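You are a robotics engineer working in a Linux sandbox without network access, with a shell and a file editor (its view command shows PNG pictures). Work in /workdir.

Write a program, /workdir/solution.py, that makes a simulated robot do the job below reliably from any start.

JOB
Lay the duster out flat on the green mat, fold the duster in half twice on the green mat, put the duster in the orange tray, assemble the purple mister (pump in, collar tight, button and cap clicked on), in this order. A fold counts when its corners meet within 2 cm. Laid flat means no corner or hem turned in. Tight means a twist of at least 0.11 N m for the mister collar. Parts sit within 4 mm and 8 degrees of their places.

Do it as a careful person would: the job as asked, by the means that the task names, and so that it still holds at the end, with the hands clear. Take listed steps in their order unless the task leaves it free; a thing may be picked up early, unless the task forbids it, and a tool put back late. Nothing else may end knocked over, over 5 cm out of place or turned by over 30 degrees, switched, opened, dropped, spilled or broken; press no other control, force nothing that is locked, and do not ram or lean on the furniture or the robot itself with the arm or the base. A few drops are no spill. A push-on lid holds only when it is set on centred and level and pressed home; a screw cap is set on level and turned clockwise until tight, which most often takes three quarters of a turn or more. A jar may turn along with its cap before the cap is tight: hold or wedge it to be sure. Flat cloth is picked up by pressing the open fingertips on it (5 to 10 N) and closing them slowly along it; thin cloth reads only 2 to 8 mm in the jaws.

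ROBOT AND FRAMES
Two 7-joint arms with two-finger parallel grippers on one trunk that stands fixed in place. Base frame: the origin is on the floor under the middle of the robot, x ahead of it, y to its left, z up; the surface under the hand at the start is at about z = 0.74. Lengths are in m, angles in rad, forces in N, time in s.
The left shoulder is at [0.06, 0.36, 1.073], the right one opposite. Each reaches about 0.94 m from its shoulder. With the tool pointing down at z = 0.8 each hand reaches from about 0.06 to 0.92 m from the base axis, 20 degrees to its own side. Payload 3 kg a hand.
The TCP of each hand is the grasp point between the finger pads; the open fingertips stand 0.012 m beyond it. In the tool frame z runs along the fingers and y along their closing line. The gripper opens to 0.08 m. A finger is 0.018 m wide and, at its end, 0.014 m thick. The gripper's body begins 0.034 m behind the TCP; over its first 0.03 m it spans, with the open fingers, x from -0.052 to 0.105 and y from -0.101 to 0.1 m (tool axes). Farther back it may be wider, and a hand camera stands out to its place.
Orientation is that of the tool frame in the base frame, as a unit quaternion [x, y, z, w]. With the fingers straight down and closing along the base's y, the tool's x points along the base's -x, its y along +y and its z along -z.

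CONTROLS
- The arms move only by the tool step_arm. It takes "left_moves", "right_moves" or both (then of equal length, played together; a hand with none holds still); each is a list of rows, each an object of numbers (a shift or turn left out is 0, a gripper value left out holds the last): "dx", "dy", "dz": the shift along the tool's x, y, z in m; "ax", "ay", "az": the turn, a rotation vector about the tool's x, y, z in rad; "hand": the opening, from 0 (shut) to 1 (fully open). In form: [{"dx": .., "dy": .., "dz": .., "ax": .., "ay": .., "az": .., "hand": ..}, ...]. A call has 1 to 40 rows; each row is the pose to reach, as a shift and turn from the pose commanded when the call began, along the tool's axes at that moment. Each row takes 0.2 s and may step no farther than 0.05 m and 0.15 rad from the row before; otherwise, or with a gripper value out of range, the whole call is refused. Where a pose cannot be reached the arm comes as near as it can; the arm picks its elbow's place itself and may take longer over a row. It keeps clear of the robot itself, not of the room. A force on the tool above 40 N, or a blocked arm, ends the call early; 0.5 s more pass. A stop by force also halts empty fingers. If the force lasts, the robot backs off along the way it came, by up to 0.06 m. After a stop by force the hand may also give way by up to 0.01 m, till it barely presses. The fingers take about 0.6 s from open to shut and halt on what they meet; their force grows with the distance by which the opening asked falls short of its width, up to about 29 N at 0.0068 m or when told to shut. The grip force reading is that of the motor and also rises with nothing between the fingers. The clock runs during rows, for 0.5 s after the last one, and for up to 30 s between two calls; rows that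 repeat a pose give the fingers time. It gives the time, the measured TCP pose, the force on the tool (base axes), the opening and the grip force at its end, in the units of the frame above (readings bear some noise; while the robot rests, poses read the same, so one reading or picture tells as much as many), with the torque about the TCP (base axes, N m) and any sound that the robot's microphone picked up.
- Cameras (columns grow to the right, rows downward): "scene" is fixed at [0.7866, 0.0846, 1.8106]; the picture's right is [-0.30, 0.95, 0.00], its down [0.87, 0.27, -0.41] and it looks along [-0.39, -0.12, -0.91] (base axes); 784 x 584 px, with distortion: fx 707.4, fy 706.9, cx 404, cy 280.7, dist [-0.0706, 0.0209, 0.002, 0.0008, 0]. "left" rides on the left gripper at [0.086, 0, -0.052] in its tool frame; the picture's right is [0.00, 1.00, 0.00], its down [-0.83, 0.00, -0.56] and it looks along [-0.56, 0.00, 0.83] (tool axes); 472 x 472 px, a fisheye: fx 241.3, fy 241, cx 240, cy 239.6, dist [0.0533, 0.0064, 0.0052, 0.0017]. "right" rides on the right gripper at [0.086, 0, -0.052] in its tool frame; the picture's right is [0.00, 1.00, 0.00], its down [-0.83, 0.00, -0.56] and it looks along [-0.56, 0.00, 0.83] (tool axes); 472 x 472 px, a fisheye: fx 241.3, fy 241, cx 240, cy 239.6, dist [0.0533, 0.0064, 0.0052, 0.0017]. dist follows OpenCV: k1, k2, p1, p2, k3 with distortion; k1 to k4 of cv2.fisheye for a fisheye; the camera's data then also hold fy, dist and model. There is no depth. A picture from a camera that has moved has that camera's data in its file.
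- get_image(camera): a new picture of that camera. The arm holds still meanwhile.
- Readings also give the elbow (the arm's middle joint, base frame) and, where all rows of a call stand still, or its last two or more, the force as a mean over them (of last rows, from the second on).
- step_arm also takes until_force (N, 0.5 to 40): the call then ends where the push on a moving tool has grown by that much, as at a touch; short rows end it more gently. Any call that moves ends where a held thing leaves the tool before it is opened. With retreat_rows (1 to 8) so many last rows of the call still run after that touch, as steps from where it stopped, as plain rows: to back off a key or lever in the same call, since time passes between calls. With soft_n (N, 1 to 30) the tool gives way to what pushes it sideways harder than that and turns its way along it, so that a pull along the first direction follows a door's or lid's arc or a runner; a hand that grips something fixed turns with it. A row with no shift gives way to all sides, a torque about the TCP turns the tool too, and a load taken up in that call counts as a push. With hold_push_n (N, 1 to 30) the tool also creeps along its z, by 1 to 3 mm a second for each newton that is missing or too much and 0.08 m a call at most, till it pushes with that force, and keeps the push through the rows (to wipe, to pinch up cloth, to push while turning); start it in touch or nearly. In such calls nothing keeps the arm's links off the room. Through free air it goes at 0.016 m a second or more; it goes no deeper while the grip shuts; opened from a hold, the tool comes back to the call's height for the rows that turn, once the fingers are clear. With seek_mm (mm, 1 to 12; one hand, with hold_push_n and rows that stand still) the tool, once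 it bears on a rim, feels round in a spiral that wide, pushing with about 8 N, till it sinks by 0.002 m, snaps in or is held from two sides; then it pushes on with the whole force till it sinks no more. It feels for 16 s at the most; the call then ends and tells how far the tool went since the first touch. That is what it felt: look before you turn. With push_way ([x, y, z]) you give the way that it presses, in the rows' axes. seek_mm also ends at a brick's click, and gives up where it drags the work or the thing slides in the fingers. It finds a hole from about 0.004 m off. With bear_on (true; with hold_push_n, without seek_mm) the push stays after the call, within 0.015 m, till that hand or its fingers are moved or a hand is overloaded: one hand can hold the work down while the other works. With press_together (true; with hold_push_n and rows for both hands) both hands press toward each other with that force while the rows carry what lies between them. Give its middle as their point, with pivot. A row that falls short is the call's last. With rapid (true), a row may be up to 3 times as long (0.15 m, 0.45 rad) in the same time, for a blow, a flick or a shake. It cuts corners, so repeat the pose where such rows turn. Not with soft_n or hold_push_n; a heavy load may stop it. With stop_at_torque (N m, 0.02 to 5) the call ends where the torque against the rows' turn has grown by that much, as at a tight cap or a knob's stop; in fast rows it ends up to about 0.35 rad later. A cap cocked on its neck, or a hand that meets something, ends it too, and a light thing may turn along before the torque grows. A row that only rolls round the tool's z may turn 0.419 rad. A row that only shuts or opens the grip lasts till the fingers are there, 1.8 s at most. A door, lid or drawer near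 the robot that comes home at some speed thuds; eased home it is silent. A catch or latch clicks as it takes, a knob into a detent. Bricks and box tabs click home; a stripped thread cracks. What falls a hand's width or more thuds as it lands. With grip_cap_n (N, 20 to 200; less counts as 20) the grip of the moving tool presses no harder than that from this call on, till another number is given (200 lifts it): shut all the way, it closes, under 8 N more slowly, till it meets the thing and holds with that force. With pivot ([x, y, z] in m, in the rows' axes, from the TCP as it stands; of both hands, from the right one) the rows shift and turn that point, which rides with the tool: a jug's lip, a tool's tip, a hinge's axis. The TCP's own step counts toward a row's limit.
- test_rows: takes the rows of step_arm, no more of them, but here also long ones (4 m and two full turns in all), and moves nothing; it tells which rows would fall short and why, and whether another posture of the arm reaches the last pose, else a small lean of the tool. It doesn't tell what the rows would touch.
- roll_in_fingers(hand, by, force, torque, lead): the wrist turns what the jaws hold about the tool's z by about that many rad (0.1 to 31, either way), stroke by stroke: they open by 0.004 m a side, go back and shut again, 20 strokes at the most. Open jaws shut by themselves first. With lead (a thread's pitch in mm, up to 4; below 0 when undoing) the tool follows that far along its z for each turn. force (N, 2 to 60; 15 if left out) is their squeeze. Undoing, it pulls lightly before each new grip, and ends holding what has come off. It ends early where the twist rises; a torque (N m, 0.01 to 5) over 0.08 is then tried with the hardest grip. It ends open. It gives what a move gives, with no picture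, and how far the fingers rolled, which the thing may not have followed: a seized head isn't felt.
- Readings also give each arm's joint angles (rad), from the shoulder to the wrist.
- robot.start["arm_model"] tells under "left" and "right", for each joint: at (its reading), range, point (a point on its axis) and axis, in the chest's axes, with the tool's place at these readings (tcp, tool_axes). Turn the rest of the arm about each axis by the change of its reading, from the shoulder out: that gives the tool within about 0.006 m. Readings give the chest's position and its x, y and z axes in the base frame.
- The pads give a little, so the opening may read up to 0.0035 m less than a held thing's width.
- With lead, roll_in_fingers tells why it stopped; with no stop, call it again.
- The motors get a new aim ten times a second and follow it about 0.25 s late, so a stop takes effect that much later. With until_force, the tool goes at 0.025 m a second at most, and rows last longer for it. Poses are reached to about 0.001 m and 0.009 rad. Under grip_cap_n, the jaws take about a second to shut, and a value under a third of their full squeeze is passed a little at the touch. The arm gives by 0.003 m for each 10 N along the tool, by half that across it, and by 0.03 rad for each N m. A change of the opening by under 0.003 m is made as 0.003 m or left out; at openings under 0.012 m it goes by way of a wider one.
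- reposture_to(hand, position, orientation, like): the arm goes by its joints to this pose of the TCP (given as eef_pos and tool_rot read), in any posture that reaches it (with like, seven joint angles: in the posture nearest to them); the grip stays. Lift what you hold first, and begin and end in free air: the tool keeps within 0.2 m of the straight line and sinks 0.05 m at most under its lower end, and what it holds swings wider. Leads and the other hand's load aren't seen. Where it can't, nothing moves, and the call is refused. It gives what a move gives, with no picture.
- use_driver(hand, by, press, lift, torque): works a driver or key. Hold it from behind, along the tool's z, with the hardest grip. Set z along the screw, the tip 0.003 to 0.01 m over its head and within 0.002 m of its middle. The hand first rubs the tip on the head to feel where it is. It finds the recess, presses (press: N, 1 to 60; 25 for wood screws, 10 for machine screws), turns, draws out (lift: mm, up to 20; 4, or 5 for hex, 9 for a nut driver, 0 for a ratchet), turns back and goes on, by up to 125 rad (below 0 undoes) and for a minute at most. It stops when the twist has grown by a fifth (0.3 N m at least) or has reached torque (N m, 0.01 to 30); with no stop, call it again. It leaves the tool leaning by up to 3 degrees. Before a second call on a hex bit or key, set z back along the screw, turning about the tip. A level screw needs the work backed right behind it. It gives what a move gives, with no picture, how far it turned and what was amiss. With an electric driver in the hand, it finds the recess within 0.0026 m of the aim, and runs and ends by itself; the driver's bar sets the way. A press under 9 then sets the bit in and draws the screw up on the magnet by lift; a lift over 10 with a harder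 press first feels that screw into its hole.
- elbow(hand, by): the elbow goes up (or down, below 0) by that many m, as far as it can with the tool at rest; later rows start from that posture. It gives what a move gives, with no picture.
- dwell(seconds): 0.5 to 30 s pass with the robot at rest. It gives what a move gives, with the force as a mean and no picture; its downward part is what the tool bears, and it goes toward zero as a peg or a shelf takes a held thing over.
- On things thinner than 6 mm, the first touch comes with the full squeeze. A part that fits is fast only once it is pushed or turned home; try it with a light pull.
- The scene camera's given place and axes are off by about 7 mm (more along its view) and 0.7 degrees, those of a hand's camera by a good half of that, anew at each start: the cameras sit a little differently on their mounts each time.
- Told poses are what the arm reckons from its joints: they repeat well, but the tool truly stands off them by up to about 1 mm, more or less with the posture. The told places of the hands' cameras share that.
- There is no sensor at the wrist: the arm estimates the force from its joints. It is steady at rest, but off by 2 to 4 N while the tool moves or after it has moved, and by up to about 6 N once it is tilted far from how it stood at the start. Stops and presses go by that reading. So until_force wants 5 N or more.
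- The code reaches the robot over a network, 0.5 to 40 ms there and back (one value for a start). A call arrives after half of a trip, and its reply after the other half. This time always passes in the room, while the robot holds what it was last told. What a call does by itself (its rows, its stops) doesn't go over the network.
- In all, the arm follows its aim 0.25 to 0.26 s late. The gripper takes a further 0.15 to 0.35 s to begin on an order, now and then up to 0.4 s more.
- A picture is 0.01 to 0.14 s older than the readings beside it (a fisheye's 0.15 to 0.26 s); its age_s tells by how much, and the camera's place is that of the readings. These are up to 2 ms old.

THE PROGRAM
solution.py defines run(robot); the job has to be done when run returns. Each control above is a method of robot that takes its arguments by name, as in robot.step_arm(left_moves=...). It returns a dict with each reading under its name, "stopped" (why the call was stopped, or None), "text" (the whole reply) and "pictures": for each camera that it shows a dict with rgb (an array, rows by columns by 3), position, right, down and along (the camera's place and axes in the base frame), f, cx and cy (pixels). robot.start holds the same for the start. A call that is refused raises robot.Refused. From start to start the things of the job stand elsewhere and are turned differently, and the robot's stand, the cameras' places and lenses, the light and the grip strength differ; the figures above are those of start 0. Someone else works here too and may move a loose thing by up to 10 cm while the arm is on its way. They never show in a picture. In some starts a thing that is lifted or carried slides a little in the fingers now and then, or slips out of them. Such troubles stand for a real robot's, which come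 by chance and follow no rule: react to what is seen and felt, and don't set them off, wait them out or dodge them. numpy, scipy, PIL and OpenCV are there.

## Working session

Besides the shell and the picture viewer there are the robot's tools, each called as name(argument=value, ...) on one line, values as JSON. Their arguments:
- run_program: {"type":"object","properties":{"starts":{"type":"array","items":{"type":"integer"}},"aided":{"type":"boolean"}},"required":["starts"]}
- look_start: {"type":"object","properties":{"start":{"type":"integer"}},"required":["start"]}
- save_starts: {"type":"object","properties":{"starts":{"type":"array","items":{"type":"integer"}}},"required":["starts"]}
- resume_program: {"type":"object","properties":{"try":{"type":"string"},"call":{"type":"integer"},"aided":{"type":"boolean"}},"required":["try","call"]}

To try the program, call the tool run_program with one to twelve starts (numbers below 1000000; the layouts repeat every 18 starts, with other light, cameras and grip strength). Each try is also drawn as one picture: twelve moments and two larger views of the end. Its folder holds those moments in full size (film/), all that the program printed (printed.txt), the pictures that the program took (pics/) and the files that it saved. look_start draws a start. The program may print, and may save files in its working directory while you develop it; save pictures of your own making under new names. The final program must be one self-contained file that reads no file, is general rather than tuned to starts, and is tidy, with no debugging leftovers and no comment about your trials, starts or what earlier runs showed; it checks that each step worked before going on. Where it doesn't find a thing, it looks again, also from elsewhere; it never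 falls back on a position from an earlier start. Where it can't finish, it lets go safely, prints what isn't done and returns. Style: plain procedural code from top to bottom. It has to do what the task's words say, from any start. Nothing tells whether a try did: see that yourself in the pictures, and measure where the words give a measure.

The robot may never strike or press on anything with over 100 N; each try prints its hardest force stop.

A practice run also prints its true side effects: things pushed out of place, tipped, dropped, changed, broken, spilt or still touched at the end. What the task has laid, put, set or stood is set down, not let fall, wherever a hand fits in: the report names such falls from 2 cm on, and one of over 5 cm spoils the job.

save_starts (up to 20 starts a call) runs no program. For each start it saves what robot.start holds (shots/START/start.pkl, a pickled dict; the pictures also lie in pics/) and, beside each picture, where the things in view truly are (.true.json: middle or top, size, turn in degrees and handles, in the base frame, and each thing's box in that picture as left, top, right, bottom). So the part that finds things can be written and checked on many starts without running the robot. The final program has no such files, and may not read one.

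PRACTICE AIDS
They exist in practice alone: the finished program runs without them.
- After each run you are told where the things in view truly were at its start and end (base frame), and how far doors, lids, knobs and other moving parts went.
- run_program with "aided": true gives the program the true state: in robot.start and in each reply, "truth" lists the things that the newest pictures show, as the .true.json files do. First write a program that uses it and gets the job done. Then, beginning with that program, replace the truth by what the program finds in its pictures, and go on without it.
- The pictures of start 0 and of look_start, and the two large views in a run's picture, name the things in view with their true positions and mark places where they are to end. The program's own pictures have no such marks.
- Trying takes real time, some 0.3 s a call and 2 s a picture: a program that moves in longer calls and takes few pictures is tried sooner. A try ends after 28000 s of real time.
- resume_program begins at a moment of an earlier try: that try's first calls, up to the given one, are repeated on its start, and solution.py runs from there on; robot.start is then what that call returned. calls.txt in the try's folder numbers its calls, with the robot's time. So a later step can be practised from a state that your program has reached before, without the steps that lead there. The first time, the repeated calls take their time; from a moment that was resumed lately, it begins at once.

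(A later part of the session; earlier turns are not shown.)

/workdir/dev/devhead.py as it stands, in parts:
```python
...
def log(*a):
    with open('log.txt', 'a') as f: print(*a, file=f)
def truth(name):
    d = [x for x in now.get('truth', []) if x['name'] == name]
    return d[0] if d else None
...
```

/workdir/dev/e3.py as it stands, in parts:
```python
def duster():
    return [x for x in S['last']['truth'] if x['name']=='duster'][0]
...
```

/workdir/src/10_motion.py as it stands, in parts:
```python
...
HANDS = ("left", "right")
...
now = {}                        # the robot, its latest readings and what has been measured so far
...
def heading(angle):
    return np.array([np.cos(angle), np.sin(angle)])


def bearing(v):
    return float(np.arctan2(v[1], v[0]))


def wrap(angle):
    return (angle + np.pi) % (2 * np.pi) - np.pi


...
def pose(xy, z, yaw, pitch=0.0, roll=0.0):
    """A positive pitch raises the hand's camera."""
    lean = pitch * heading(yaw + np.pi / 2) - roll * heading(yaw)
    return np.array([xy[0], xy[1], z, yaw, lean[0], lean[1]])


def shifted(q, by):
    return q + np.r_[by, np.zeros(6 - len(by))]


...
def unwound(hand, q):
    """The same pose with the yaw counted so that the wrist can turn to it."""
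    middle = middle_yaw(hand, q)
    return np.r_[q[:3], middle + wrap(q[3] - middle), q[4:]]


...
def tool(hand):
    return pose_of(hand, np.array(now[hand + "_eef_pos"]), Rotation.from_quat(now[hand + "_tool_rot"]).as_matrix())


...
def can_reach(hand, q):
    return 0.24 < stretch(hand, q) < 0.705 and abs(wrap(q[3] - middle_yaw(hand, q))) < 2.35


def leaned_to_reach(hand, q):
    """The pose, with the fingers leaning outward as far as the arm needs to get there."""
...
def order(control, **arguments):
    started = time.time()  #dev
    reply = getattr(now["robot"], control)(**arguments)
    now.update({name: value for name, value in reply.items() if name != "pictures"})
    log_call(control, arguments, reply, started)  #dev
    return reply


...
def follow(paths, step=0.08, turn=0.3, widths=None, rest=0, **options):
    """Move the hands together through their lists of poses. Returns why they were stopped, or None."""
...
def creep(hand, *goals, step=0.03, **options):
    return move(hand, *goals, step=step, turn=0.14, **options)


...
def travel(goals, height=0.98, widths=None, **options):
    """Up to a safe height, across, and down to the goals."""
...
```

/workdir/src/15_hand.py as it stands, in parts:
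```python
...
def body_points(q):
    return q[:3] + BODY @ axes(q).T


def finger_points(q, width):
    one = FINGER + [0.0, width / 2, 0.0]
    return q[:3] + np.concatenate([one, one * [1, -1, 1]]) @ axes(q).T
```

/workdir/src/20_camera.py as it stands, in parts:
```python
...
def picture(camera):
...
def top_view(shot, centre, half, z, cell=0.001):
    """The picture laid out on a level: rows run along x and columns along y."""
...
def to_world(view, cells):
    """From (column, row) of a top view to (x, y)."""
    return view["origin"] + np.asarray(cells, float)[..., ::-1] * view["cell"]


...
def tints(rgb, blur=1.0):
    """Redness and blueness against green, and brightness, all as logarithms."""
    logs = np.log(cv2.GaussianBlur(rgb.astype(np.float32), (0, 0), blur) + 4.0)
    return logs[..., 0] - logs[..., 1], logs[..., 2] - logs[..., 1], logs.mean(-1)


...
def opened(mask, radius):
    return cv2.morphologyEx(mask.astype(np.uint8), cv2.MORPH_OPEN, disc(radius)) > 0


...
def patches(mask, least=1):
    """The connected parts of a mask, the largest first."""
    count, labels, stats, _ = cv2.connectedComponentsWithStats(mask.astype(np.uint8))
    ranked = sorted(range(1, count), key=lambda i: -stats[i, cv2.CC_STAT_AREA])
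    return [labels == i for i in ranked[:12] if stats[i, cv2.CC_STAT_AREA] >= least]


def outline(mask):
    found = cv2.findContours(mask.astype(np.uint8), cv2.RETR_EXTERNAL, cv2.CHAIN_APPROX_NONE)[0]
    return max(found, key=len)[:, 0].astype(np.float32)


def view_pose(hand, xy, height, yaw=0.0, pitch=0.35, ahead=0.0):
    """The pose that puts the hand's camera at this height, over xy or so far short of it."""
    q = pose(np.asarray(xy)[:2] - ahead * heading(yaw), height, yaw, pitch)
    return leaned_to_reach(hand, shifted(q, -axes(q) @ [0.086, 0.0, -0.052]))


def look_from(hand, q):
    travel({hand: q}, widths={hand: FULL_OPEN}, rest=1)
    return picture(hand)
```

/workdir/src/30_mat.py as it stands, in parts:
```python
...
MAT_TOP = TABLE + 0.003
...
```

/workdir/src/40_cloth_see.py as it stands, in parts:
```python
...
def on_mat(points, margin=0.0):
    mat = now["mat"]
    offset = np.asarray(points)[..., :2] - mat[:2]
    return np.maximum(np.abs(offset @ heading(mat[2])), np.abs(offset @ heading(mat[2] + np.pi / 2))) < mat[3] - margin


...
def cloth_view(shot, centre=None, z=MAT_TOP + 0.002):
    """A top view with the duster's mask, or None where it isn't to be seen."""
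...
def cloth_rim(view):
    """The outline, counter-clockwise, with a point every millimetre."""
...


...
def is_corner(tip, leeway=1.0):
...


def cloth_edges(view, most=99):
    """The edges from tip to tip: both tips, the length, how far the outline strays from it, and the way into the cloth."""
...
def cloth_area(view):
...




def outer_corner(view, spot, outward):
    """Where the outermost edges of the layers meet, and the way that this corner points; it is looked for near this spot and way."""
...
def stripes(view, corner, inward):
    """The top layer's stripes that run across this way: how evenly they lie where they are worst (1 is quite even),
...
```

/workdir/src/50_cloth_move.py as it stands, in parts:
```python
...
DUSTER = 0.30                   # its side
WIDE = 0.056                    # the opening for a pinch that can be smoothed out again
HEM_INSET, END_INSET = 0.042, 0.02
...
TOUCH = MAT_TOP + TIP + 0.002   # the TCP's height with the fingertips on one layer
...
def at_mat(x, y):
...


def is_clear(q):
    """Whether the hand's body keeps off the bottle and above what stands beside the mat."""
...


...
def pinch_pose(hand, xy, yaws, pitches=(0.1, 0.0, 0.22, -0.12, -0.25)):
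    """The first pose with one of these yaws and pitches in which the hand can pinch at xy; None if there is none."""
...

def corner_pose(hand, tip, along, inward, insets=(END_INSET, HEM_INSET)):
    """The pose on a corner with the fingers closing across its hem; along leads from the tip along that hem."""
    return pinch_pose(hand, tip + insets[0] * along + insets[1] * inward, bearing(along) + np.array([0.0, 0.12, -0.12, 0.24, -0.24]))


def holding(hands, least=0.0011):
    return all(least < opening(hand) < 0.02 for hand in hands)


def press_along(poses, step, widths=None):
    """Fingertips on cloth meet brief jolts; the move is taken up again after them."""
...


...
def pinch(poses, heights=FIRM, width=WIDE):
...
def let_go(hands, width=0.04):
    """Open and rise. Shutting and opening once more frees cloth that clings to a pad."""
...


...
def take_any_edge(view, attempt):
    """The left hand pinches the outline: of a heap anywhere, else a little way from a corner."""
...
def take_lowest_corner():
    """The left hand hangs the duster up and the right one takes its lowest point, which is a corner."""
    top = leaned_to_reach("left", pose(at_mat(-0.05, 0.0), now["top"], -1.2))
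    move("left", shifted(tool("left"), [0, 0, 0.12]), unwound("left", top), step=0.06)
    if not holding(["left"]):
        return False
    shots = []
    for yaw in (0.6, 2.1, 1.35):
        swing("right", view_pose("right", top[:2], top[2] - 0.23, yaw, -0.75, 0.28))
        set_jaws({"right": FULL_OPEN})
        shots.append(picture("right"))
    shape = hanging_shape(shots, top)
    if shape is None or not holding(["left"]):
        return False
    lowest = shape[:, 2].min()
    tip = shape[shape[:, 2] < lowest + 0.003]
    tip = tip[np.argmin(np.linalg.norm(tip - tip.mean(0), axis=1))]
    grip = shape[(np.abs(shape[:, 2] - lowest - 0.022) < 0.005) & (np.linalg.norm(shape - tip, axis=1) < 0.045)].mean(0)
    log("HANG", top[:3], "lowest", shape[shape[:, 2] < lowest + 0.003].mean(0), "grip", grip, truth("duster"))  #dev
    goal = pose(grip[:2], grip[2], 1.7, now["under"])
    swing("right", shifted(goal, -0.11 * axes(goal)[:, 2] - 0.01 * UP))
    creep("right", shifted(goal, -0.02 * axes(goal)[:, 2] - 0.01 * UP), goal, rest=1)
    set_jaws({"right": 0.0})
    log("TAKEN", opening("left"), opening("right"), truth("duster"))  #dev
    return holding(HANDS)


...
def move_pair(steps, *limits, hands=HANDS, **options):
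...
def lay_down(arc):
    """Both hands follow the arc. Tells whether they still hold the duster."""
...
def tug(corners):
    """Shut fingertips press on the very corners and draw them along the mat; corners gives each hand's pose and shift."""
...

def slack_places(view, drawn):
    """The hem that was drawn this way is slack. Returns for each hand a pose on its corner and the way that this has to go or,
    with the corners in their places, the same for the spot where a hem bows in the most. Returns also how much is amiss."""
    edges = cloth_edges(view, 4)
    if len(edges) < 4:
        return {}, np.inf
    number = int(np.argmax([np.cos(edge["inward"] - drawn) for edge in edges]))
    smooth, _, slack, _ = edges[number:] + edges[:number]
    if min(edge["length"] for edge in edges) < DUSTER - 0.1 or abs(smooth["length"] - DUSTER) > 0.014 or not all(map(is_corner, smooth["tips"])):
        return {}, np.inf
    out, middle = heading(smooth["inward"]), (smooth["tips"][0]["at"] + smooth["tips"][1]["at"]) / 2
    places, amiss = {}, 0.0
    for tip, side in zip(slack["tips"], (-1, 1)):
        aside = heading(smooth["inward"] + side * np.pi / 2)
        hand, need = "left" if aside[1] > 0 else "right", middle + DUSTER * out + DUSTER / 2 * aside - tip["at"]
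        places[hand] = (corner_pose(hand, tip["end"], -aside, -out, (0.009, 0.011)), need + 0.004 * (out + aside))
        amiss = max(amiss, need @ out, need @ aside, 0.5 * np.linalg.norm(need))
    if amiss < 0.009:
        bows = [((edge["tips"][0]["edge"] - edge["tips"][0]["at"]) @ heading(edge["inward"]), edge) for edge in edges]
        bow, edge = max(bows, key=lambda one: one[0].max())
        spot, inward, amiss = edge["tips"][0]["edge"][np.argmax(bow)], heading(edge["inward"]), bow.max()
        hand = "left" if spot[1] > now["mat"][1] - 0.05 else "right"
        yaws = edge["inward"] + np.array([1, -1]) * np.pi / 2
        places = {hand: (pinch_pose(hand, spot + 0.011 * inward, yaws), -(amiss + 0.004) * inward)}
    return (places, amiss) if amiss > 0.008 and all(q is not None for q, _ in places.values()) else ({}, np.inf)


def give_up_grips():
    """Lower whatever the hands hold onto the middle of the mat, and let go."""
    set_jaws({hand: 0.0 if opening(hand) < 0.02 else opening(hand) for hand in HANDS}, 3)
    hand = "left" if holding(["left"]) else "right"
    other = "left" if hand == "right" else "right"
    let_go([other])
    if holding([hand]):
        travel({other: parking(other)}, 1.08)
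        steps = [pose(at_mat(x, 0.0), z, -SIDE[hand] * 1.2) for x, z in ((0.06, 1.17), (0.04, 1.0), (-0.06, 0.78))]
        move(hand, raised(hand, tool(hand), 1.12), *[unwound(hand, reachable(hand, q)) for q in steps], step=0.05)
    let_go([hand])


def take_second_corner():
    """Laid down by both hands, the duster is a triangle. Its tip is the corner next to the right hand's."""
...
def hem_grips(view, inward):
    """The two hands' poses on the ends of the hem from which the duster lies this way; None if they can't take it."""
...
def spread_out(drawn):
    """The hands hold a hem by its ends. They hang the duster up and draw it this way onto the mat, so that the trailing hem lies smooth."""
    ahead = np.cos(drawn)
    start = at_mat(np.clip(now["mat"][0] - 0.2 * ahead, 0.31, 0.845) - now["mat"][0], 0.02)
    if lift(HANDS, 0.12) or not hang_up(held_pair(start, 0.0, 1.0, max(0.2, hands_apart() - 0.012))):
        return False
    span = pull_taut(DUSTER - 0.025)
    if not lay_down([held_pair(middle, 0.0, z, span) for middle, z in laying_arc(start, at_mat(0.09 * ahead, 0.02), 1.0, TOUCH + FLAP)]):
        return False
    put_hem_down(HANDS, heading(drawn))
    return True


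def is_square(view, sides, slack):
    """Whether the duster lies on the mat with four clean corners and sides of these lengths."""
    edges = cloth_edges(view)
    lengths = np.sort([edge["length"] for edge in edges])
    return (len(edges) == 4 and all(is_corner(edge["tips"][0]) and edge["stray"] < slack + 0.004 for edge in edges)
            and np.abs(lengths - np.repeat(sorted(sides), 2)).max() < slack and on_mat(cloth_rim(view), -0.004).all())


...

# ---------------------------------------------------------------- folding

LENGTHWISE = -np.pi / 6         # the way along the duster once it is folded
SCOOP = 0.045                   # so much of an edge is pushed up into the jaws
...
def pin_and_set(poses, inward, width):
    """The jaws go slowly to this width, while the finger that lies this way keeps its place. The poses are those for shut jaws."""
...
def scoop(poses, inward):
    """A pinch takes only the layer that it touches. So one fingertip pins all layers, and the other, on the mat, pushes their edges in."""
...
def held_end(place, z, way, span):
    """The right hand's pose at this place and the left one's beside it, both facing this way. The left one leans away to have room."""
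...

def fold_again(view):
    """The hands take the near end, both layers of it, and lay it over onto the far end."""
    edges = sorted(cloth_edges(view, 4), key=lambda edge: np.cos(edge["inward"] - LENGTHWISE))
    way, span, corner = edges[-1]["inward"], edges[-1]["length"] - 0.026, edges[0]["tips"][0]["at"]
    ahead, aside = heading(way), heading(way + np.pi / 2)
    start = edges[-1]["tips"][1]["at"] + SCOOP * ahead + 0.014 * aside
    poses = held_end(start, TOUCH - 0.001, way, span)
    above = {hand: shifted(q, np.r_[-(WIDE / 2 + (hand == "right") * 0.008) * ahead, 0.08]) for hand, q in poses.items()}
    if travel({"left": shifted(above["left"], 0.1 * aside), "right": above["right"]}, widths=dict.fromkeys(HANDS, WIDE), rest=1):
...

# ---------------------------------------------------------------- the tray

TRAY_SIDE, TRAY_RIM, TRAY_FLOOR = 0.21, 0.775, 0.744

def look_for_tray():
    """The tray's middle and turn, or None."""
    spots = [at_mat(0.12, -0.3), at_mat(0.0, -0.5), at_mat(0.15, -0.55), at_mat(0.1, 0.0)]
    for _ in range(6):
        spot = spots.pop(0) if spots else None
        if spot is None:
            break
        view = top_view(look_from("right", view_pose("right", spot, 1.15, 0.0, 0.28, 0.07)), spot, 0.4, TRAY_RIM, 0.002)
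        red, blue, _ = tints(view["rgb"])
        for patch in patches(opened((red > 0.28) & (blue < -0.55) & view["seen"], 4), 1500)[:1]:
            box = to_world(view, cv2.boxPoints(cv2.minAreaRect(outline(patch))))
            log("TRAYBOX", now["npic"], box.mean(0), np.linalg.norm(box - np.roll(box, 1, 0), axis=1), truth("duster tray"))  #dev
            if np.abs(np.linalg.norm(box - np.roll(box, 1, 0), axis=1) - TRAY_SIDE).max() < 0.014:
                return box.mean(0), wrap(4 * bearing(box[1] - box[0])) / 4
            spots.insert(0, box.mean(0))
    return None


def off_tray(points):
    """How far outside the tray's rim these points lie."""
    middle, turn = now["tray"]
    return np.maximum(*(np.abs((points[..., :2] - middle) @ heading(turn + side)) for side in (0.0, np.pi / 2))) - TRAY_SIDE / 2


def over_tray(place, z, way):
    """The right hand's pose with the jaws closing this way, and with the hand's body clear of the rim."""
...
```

```bash
cd /workdir && cp src/50_cloth_move.py dev/old50j.py && python3 - <<'EOF'
s=open('/workdir/src/50_cloth_move.py').read()
def rep(a,b,n=1):
    global s
    assert s.count(a)>=1,a
    s=s.replace(a,b,n)
def between(a,b,new):
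    global s
    i=s.index(a); j=s.index(b,i); s=s[:i]+new+s[j:]
rep('now["top"]','1.36'); rep('now["under"]','-1.3')
between('def corner_pose','def holding','''def corner_pose(hand, tip, along, inward):
    """The pose on a corner with the fingers closing across its hem; along leads from the tip along that hem."""
    return pinch_pose(hand, tip + END_INSET * along + HEM_INSET * inward, bearing(along) + np.array([0.0, 0.12, -0.12, 0.24, -0.24]))


def stroke_pose(hand, xy, by, yaw):
    """The pose that sets shut fingertips on xy, leaning as far as the arm needs to draw them this far; None if there is none."""
    for turn in (0.0, 0.3, -0.3, 0.7, -0.7, 1.1, -1.1, 1.5, -1.5):
        ends = [leaned_to_reach(hand, pose(spot, TOUCH, yaw + turn, 0.1 * (abs(turn) < 0.5))) for spot in (xy, xy + by)]
        q = unwound(hand, max(ends, key=lambda q: np.linalg.norm(q[4:])))
        tips = finger_points(q, 0.0)
        low = tips[:, 2].min() + 0.003 * max(0.0, np.linalg.norm(q[4:]) - 0.1)
        q = shifted(q, np.r_[xy - tips[tips[:, 2] < low + 0.002, :2].mean(0), MAT_TOP + 0.001 - low])
        if all(can_reach(hand, one) and is_clear(one) for one in (q, shifted(q, by))) and body_points(q)[:, 2].min() > MAT_TOP + 0.012:
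            return q
    return None


''')
between('def slack_places','def give_up_grips','''def corner_strokes(view, drawn):
    """The hem that was drawn this way is slack. Its corners are to be drawn to their places. Once they are there, the corners of
    the smooth hem are to be drawn away from it, so that it trails and unrolls. Returns each hand's pose and shift, or None."""
    edges = cloth_edges(view, 4)
    if len(edges) < 4:
        return None
    number = int(np.argmax([np.cos(edge["inward"] - drawn) for edge in edges]))
    smooth, _, slack, _ = edges[number:] + edges[:number]
    if min(edge["length"] for edge in edges) < DUSTER - 0.1 or abs(smooth["length"] - DUSTER) > 0.016 or not all(map(is_corner, smooth["tips"])):
        return None
    out, middle = heading(smooth["inward"]), (smooth["tips"][0]["at"] + smooth["tips"][1]["at"]) / 2
    asides = [heading(smooth["inward"] + side * np.pi / 2) for side in (-1, 1)]
    needs = [middle + DUSTER * out + DUSTER / 2 * aside - tip["at"] for tip, aside in zip(slack["tips"], asides)]
    tips, shifts = slack["tips"], [need + 0.004 * (out + aside) for need, aside in zip(needs, asides)]
    amiss = max(max(need @ out, need @ aside, 0.5 * np.linalg.norm(need)) for need, aside in zip(needs, asides))
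    room = at_mat(-0.18 * np.cos(drawn), 0.015) - middle
    if amiss < 0.018 and -room @ out > 0.02:
        room = np.clip(room, [-0.06, -0.02], [0.06, 0.02])
        tips, shifts, out = smooth["tips"][::-1], [room + 0.003 * aside for aside in asides], -out
    elif amiss < 0.008:
        return None
    hands = ["left" if aside[1] > 0 else "right" for aside in asides]
    strokes = {hand: (stroke_pose(hand, tip["end"] - 0.009 * aside - 0.011 * out, by, bearing(-aside)), by)
               for hand, tip, aside, by in zip(hands, tips, asides, shifts)}
    log("STROKES", "tug" if tips is slack["tips"] else "drag", round(amiss, 3), {h: (None if q is None else q.round(2), by.round(3)) for h, (q, by) in strokes.items()})  #dev
    return strokes if len(strokes) == 2 and all(q is not None for q, _ in strokes.values()) else None


''')
rep('at_mat(0.09 * ahead, 0.02), 1.0','at_mat(0.1 * ahead, 0.02), 1.0')
between('def is_square','# ---------------------------------------------------------------- folding','''def is_flat(view):
    """Whether the duster lies on the mat with four full corners and four straight hems of the full length."""
    edges = cloth_edges(view)
    return (len(edges) == 4 and cloth_area(view) > 0.962 * DUSTER ** 2 and on_mat(cloth_rim(view), -0.002).all()
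            and all(is_corner(edge["tips"][0], 0.72) and edge["stray"] < 0.0115 and abs(edge["length"] - DUSTER) < 0.011 for edge in edges))


def lay_flat(view):
    """Begins with this view of the duster. Returns the view of the flat duster, or None."""
    hangings, passes, strokes, drawn, least = 0, 0, 0, 0.0, 0.8
    while view is not None and not is_flat(view):
        if time.time() > now.get("until", np.inf): return None  #dev
        share = cloth_area(view) / DUSTER ** 2
        corners = corner_strokes(view, drawn) if share > least and strokes < 4 else None
        poses = hem_grips(view, drawn) if share > least and passes < (5 if share > 0.69 else 2) and not corners else None
        done = True
        if corners:
            tug(corners)
            strokes += 1
        elif poses:
            passes, strokes = passes + 1, 0
            if not pinch(poses) and max(map(opening, HANDS)) < 0.02:
                let_go(HANDS, WIDE)
            else:
                drawn = np.pi - drawn
                done = holding(HANDS) and spread_out(drawn)
        elif hangings < 12:
            hangings, passes, strokes, drawn, least = hangings + 1, 0, 0, 0.0, 0.47
            done = take_any_edge(view, hangings - 1) and take_lowest_corner() and take_second_corner() and spread_out(drawn)
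        else:
            return None
        if not done:
            log("MISS")  #dev
            give_up_grips()
            drawn, least = 0.0, 0.8
        view = find_duster()
    return view


''')
between('def fold_again','# ---------------------------------------------------------------- the tray','''def is_halved(view):
    """Whether the duster lies lengthwise as an oblong of two layers whose corners meet."""
    edges = sorted(cloth_edges(view, 4), key=lambda edge: np.cos(edge["inward"] - LENGTHWISE))
    if len(edges) < 4 or np.cos(edges[-1]["inward"] - LENGTHWISE) < 0.95 or not all(is_corner(edge["tips"][0]) for edge in edges):
        return False
    return (all(abs(edge["length"] - DUSTER / 2) < 0.009 for edge in (edges[0], edges[-1]))
            and all(abs(edge["length"] - DUSTER) < 0.017 for edge in edges[1:3]))


def lay_end_over(start, corner, way, span):
    """The hands carry the end from this start over to the far corner, aiming anew on the way, and stroke its edge out there."""
    line = corner - 0.056 * heading(way) + 0.012 * heading(way + np.pi / 2) - start
    lay_down([held_end(start + share * line, TOUCH + up, way, span) for share, up in ((0.02, 0.03), (0.12, 0.07), (0.3, 0.098), (0.5, 0.105), (0.65, 0.1))])
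    view = cloth_view(picture("right"))
    seen = view and outer_corner(view, corner, way - np.pi / 4)
    if seen and np.linalg.norm(seen[0] - corner) < 0.04:
        corner, way = seen[0], seen[1] + np.pi / 4
    ahead = heading(way)
    line = corner - 0.056 * ahead + 0.012 * heading(way + np.pi / 2) - start
    arc = [held_end(start + share * line, TOUCH + up, way, span) for share, up in ((0.78, 0.082), (0.9, 0.055), (0.98, 0.025), (1.0, 0.009))]
    lay_down(arc)
    pin_and_set(arc[-1], -ahead, 0.04)
    if now.get("peek"): picture("right"); log("OPEN", now["npic"], now["right_force"], *gaps(way))  #dev
    move_pair([held_end(start + line + by * ahead, TOUCH + up, way, span) for by, up in ((0.04, 0.011), (0.062, 0.008), (0.068, 0.008))], 0.01, 0.14)
    if now.get("peek"): picture("right"); log("SWEPT", now["npic"], now["right_force"], *gaps(way))  #dev
    if now.get("iron"): press_along(held_end(start + line + 0.068 * ahead, TOUCH + 0.003, way, span), 0.005)  #dev
    if now.get("iron"): picture("right"); log("IRON", now["npic"], now["left_force"], now["right_force"], *gaps(way)); order("dwell", seconds=now["iron"])  #dev


def fold_again(view):
    """The hands take the near end, both layers of it, and lay it over onto the far end."""
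    edges = sorted(cloth_edges(view, 4), key=lambda edge: np.cos(edge["inward"] - LENGTHWISE))
    way, span = edges[-1]["inward"], edges[-1]["length"] - 0.026
    ahead, aside = heading(way), heading(way + np.pi / 2)
    start = edges[-1]["tips"][1]["at"] + SCOOP * ahead + now.get("aside", 0.014) * aside
    poses = held_end(start, TOUCH - 0.001, way, span)
    above = {hand: shifted(q, np.r_[-(WIDE / 2 + (hand == "right") * 0.008) * ahead, 0.08]) for hand, q in poses.items()}
    stop = travel({"left": shifted(above["left"], 0.1 * aside), "right": above["right"]}, widths=dict.fromkeys(HANDS, WIDE), rest=1)
    stop = stop or creep("left", above["left"]) or move_pair([{hand: shifted(q, [0, 0, -0.068]) for hand, q in above.items()}], 0.03, 0.14)
    if not stop and scoop(poses, ahead):
        if now.get("peek"): picture("right"); log("NECK", now["npic"], *gaps(way))  #dev
        lay_end_over(start, edges[0]["tips"][0]["at"], way, span)
    elif not stop:
        pin_and_set(poses, ahead, WIDE)
    follow({"left": [shifted(tool("left"), [0, 0, 0.04]), shifted(tool("left"), np.r_[0.13 * heading(way + 2.0), 0.1])],
            "right": [shifted(tool("right"), [0, 0, 0.04]), shifted(tool("right"), [0, 0, 0.1])]}, 0.04, 0.14)


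def open_corner(view, outward):
    """The corner of the twice folded duster at which its own four corners meet, and the way that it points; None if they don't meet.
    The top layer's stripes tell how far it ends short of the others, and the outline how far any layer stands out."""
    rim = cloth_rim(view)
    found = outer_corner(view, rim.mean(0) + 0.1 * heading(outward), outward)
    if found is None:
        return None
    gaps = []
    for turn, side, gain in ((-0.75 * np.pi, 0.1555, 2.4), (0.75 * np.pi, 0.1575, 1.2)):
        even, start = stripes(view, found[0], found[1] + turn)
        gaps.append(max(abs(start - 0.003), gain * abs(np.ptp(rim @ heading(found[1] + turn)) - side)) if even > 0.3 else np.inf)
        log("MEET", now.get("npic"), round(even, 2), round(start * 1000), round(1000 * np.ptp(rim @ heading(found[1] + turn)), 1), round(1000 * gaps[-1], 1))  #dev
    return found if np.hypot(*gaps) < 0.017 else None


''')
between('def look_for_tray','def off_tray','''def look_for_tray():
    """Measures the tray's middle and turn. Returns the picture that shows it, or None."""
    spots = [now["tray"][0]] if "tray" in now else []
    spots += [at_mat(0.12, -0.3), at_mat(0.0, -0.5), at_mat(0.15, -0.55), at_mat(0.1, 0.0)]
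    for _ in range(6):
        if not spots:
            break
        spot = spots.pop(0)
        shot = look_from("right", view_pose("right", spot, 1.15, 0.0, 0.28, 0.07))
        view = top_view(shot, spot, 0.4, TRAY_RIM, 0.002)
        red, blue, _ = tints(view["rgb"])
        found = patches(opened((red > 0.28) & (blue < -0.55) & view["seen"], 2), 300)
        if found:
            cells = np.concatenate([outline(patch) for patch in found])
            cells = cells[np.linalg.norm(cells - outline(found[0]).mean(0), axis=1) * view["cell"] < 0.19]
            box = to_world(view, cv2.boxPoints(cv2.minAreaRect(cells)))
            log("TRAYBOX", now["npic"], box.mean(0), np.linalg.norm(box - np.roll(box, 1, 0), axis=1), truth("duster tray"))  #dev
            if np.abs(np.linalg.norm(box - np.roll(box, 1, 0), axis=1) - TRAY_SIDE).max() < 0.014:
                now["tray"] = box.mean(0), wrap(4 * bearing(box[1] - box[0])) / 4
                return shot
            spots.insert(0, box.mean(0))
    return None


''')
open('/workdir/src/50_cloth_move.py','w').write(s)
EOF
sed -n 186,239p src/60_mister_see.py; sed -n 86,109p src/30_mat.py; cat dev/st.py dev/sl.sh
```

```text
    log("ON", kind, ((part - seat(kind)) * [1000, 1000, 1000, 57, 57, 57]).round(1), round(share, 2), error_of(kind, part))  #dev
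    return part if share > 0.5 else None


def look_for_bottle():
    for spot in (at_mat(-0.05, -0.3), at_mat(0.0, -0.5), at_mat(0.15, -0.3), at_mat(0.0, 0.0)):
        shots = [look_from("right", view_pose("right", spot + by, 1.1, 0.0, 0.3)) for by in ([0.0, 0.07], [0.0, -0.07])]
        bottle = find_part(shots, "bottle", spot)
        if bottle is not None:
            return bottle
    return None


def survey(centre):
    """Pictures of a spot and what lies round it, from five sides."""
    shots = []
    for offset, yaw in (((-0.12, 0.09), -0.65), ((-0.03, -0.01), 0.0), ((-0.1, -0.11), 0.8), ((0.09, -0.13), 2.2), ((0.12, 0.03), 3.3)):
        height, pitch = (0.995, -0.1) if abs(offset[0]) > 0.05 else (1.035, 0.4)
        q = view_pose("right", centre + offset, height, yaw, pitch)
        while stretch("right", q) < 0.27:
            q = shifted(q, [0.01, 0.005])
        travel({"right": q}, 0.99, {"right": FULL_OPEN}, rest=1)
        shots.append(picture("right"))
    return shots


def map_surroundings(shots, centre):
    """The height of the floor, of the known things, and of all else: what no picture can look through onto table, mat or board."""
    line = np.arange(-0.33, 0.33, 0.002)
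    places = np.stack(np.meshgrid(centre[0] + line, centre[1] + line, indexing="ij"), -1)
    ground = {"origin": places[0, 0], "cell": 0.002}

    def seen_as(name, shot, z):
        pixels = project(shot, np.dstack([places, np.full(places.shape[:2], z)]))
        return (sample(shot[name].astype(np.uint8), pixels) > 0) & in_sight(shot, pixels)

    shots = [dict(shot, **likeness(shot)) for shot in shots]
    from_bottle, from_holder = (np.linalg.norm(places - now["bottle"][:2] - by, axis=-1) for by in (0.0, now.get("holder", 0.0)))
    table, board = table_mask(shots, places), np.zeros(places.shape[:2], np.uint8)
    wood = opened((sum(seen_as("wood", shot, BOARD_TOP) for shot in shots) >= 2) | (from_bottle < 0.042), 5)
    cv2.fillConvexPoly(board, np.round(cv2.boxPoints(cv2.minAreaRect(outline(patches(wood)[0])))).astype(np.int32), 1)
    for shot in shots:
        pixels = np.stack(np.meshgrid(*map(np.arange, shot["rgb"].shape[1::-1])), -1)
        cells = to_cells(ground, on_level(shot, pixels, TABLE + 0.004))
        beyond, wooden = (sample(mask.astype(np.uint8), cells) > 0 for mask in (grown(~table, 2), grown(board, 3)))
        in_tray = off_tray(on_level(shot, pixels, TRAY_RIM - 0.01)) < 0.012
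        shot["bare"] = opened(closed(shot["table"] | shot["mat"] | beyond | (shot["wood"] & wooden) | (shot["tray"] & in_tray), 1), 6)
    other = np.zeros(board.shape)
    for z in np.arange(0.7545, 0.795, 0.004):
        other[sum(seen_as("bare", shot, z) for shot in shots) == 0] = z
    known = np.select([from_bottle < 0.013, from_bottle < 0.028, from_holder < 0.015, off_tray(places) < -0.01, off_tray(places) < 0.0, from_bottle < 0.035],
                      [BOTTLE_TOP, 0.85, 0.834, TRAY_RIM - 0.01, TRAY_RIM, 0.768])
    floor = np.select([board > 0, on_mat(places)], [BOARD_TOP, MAT_TOP], TABLE)
    return dict(ground, floor=floor, known=known, other=ndimage.grey_opening(other * (off_tray(places) > 0.004), 3))


def find_mat(start):
    shots = [dict(start["pictures"][hand], camera=hand, opening=opening(hand)) for hand in HANDS]
    for spot in ([0.55, 0.12], [0.65, 0.25], [0.5, -0.05], None):
        mat = rough_mat(shots)
        if mat is not None or spot is None:
            break
        travel({"right": parking("right")})
        shots = [look_from("left", view_pose("left", spot, 1.2))]
    if mat is None:
        return False
    now["mat"] = mat
    shots = []
    for hand, other in (("right", "left"), ("left", "right")):
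        travel({other: parking(other)})
        near = mat[:2] + ([-0.08, -0.08] if hand == "right" else [-0.03, 0.0])
        for height, yaw, pitch in ((0.99, 2.6, 0.45), (1.12, 1.4, 0.1), (0.95, 0.7, 0.6), (1.15, 0.0, 0.3)):
            shots.append(look_from(hand, view_pose(hand, near, height, -SIDE[hand] * yaw, pitch)))
    fit_mat_and_mounts(shots, mat)
    measure_table_colour(shots)
    return True


import re,sys
for l in open(f'/workdir/runs/{sys.argv[1]}/log.txt'):
    if l.startswith('#') and '|' not in l: continue
    m=re.search(r"'own_corners': (\[\[.*?\]\])",l)
    if l.startswith('#'): l=l[:l.index(')')+1]+l[l.index('|'):]
    print(l.split("{'name'")[0].strip()[:170], m.group(1) if m and len(sys.argv)>2 else '')
#!/bin/bash
# short one-line-per-start story: sl.sh run 'pattern' width
for d in $(ls -d runs/$1_start* | sort -t t -k3 -n); do echo "== $d"; grep -v '^#' $d/log.txt | sed -e "s/{'name.*//" -e 's/array//g' -e 's/np.float64//g' -E -e 's/([0-9]\.[0-9]{3})[0-9]+/\1/g' -e 's/ +/ /g' -e "s/['()]//g" -e 's/ flat\?//' | grep -E "$2" | cut -c1-${3:-110} | tr '\n' '|'; echo; done
```

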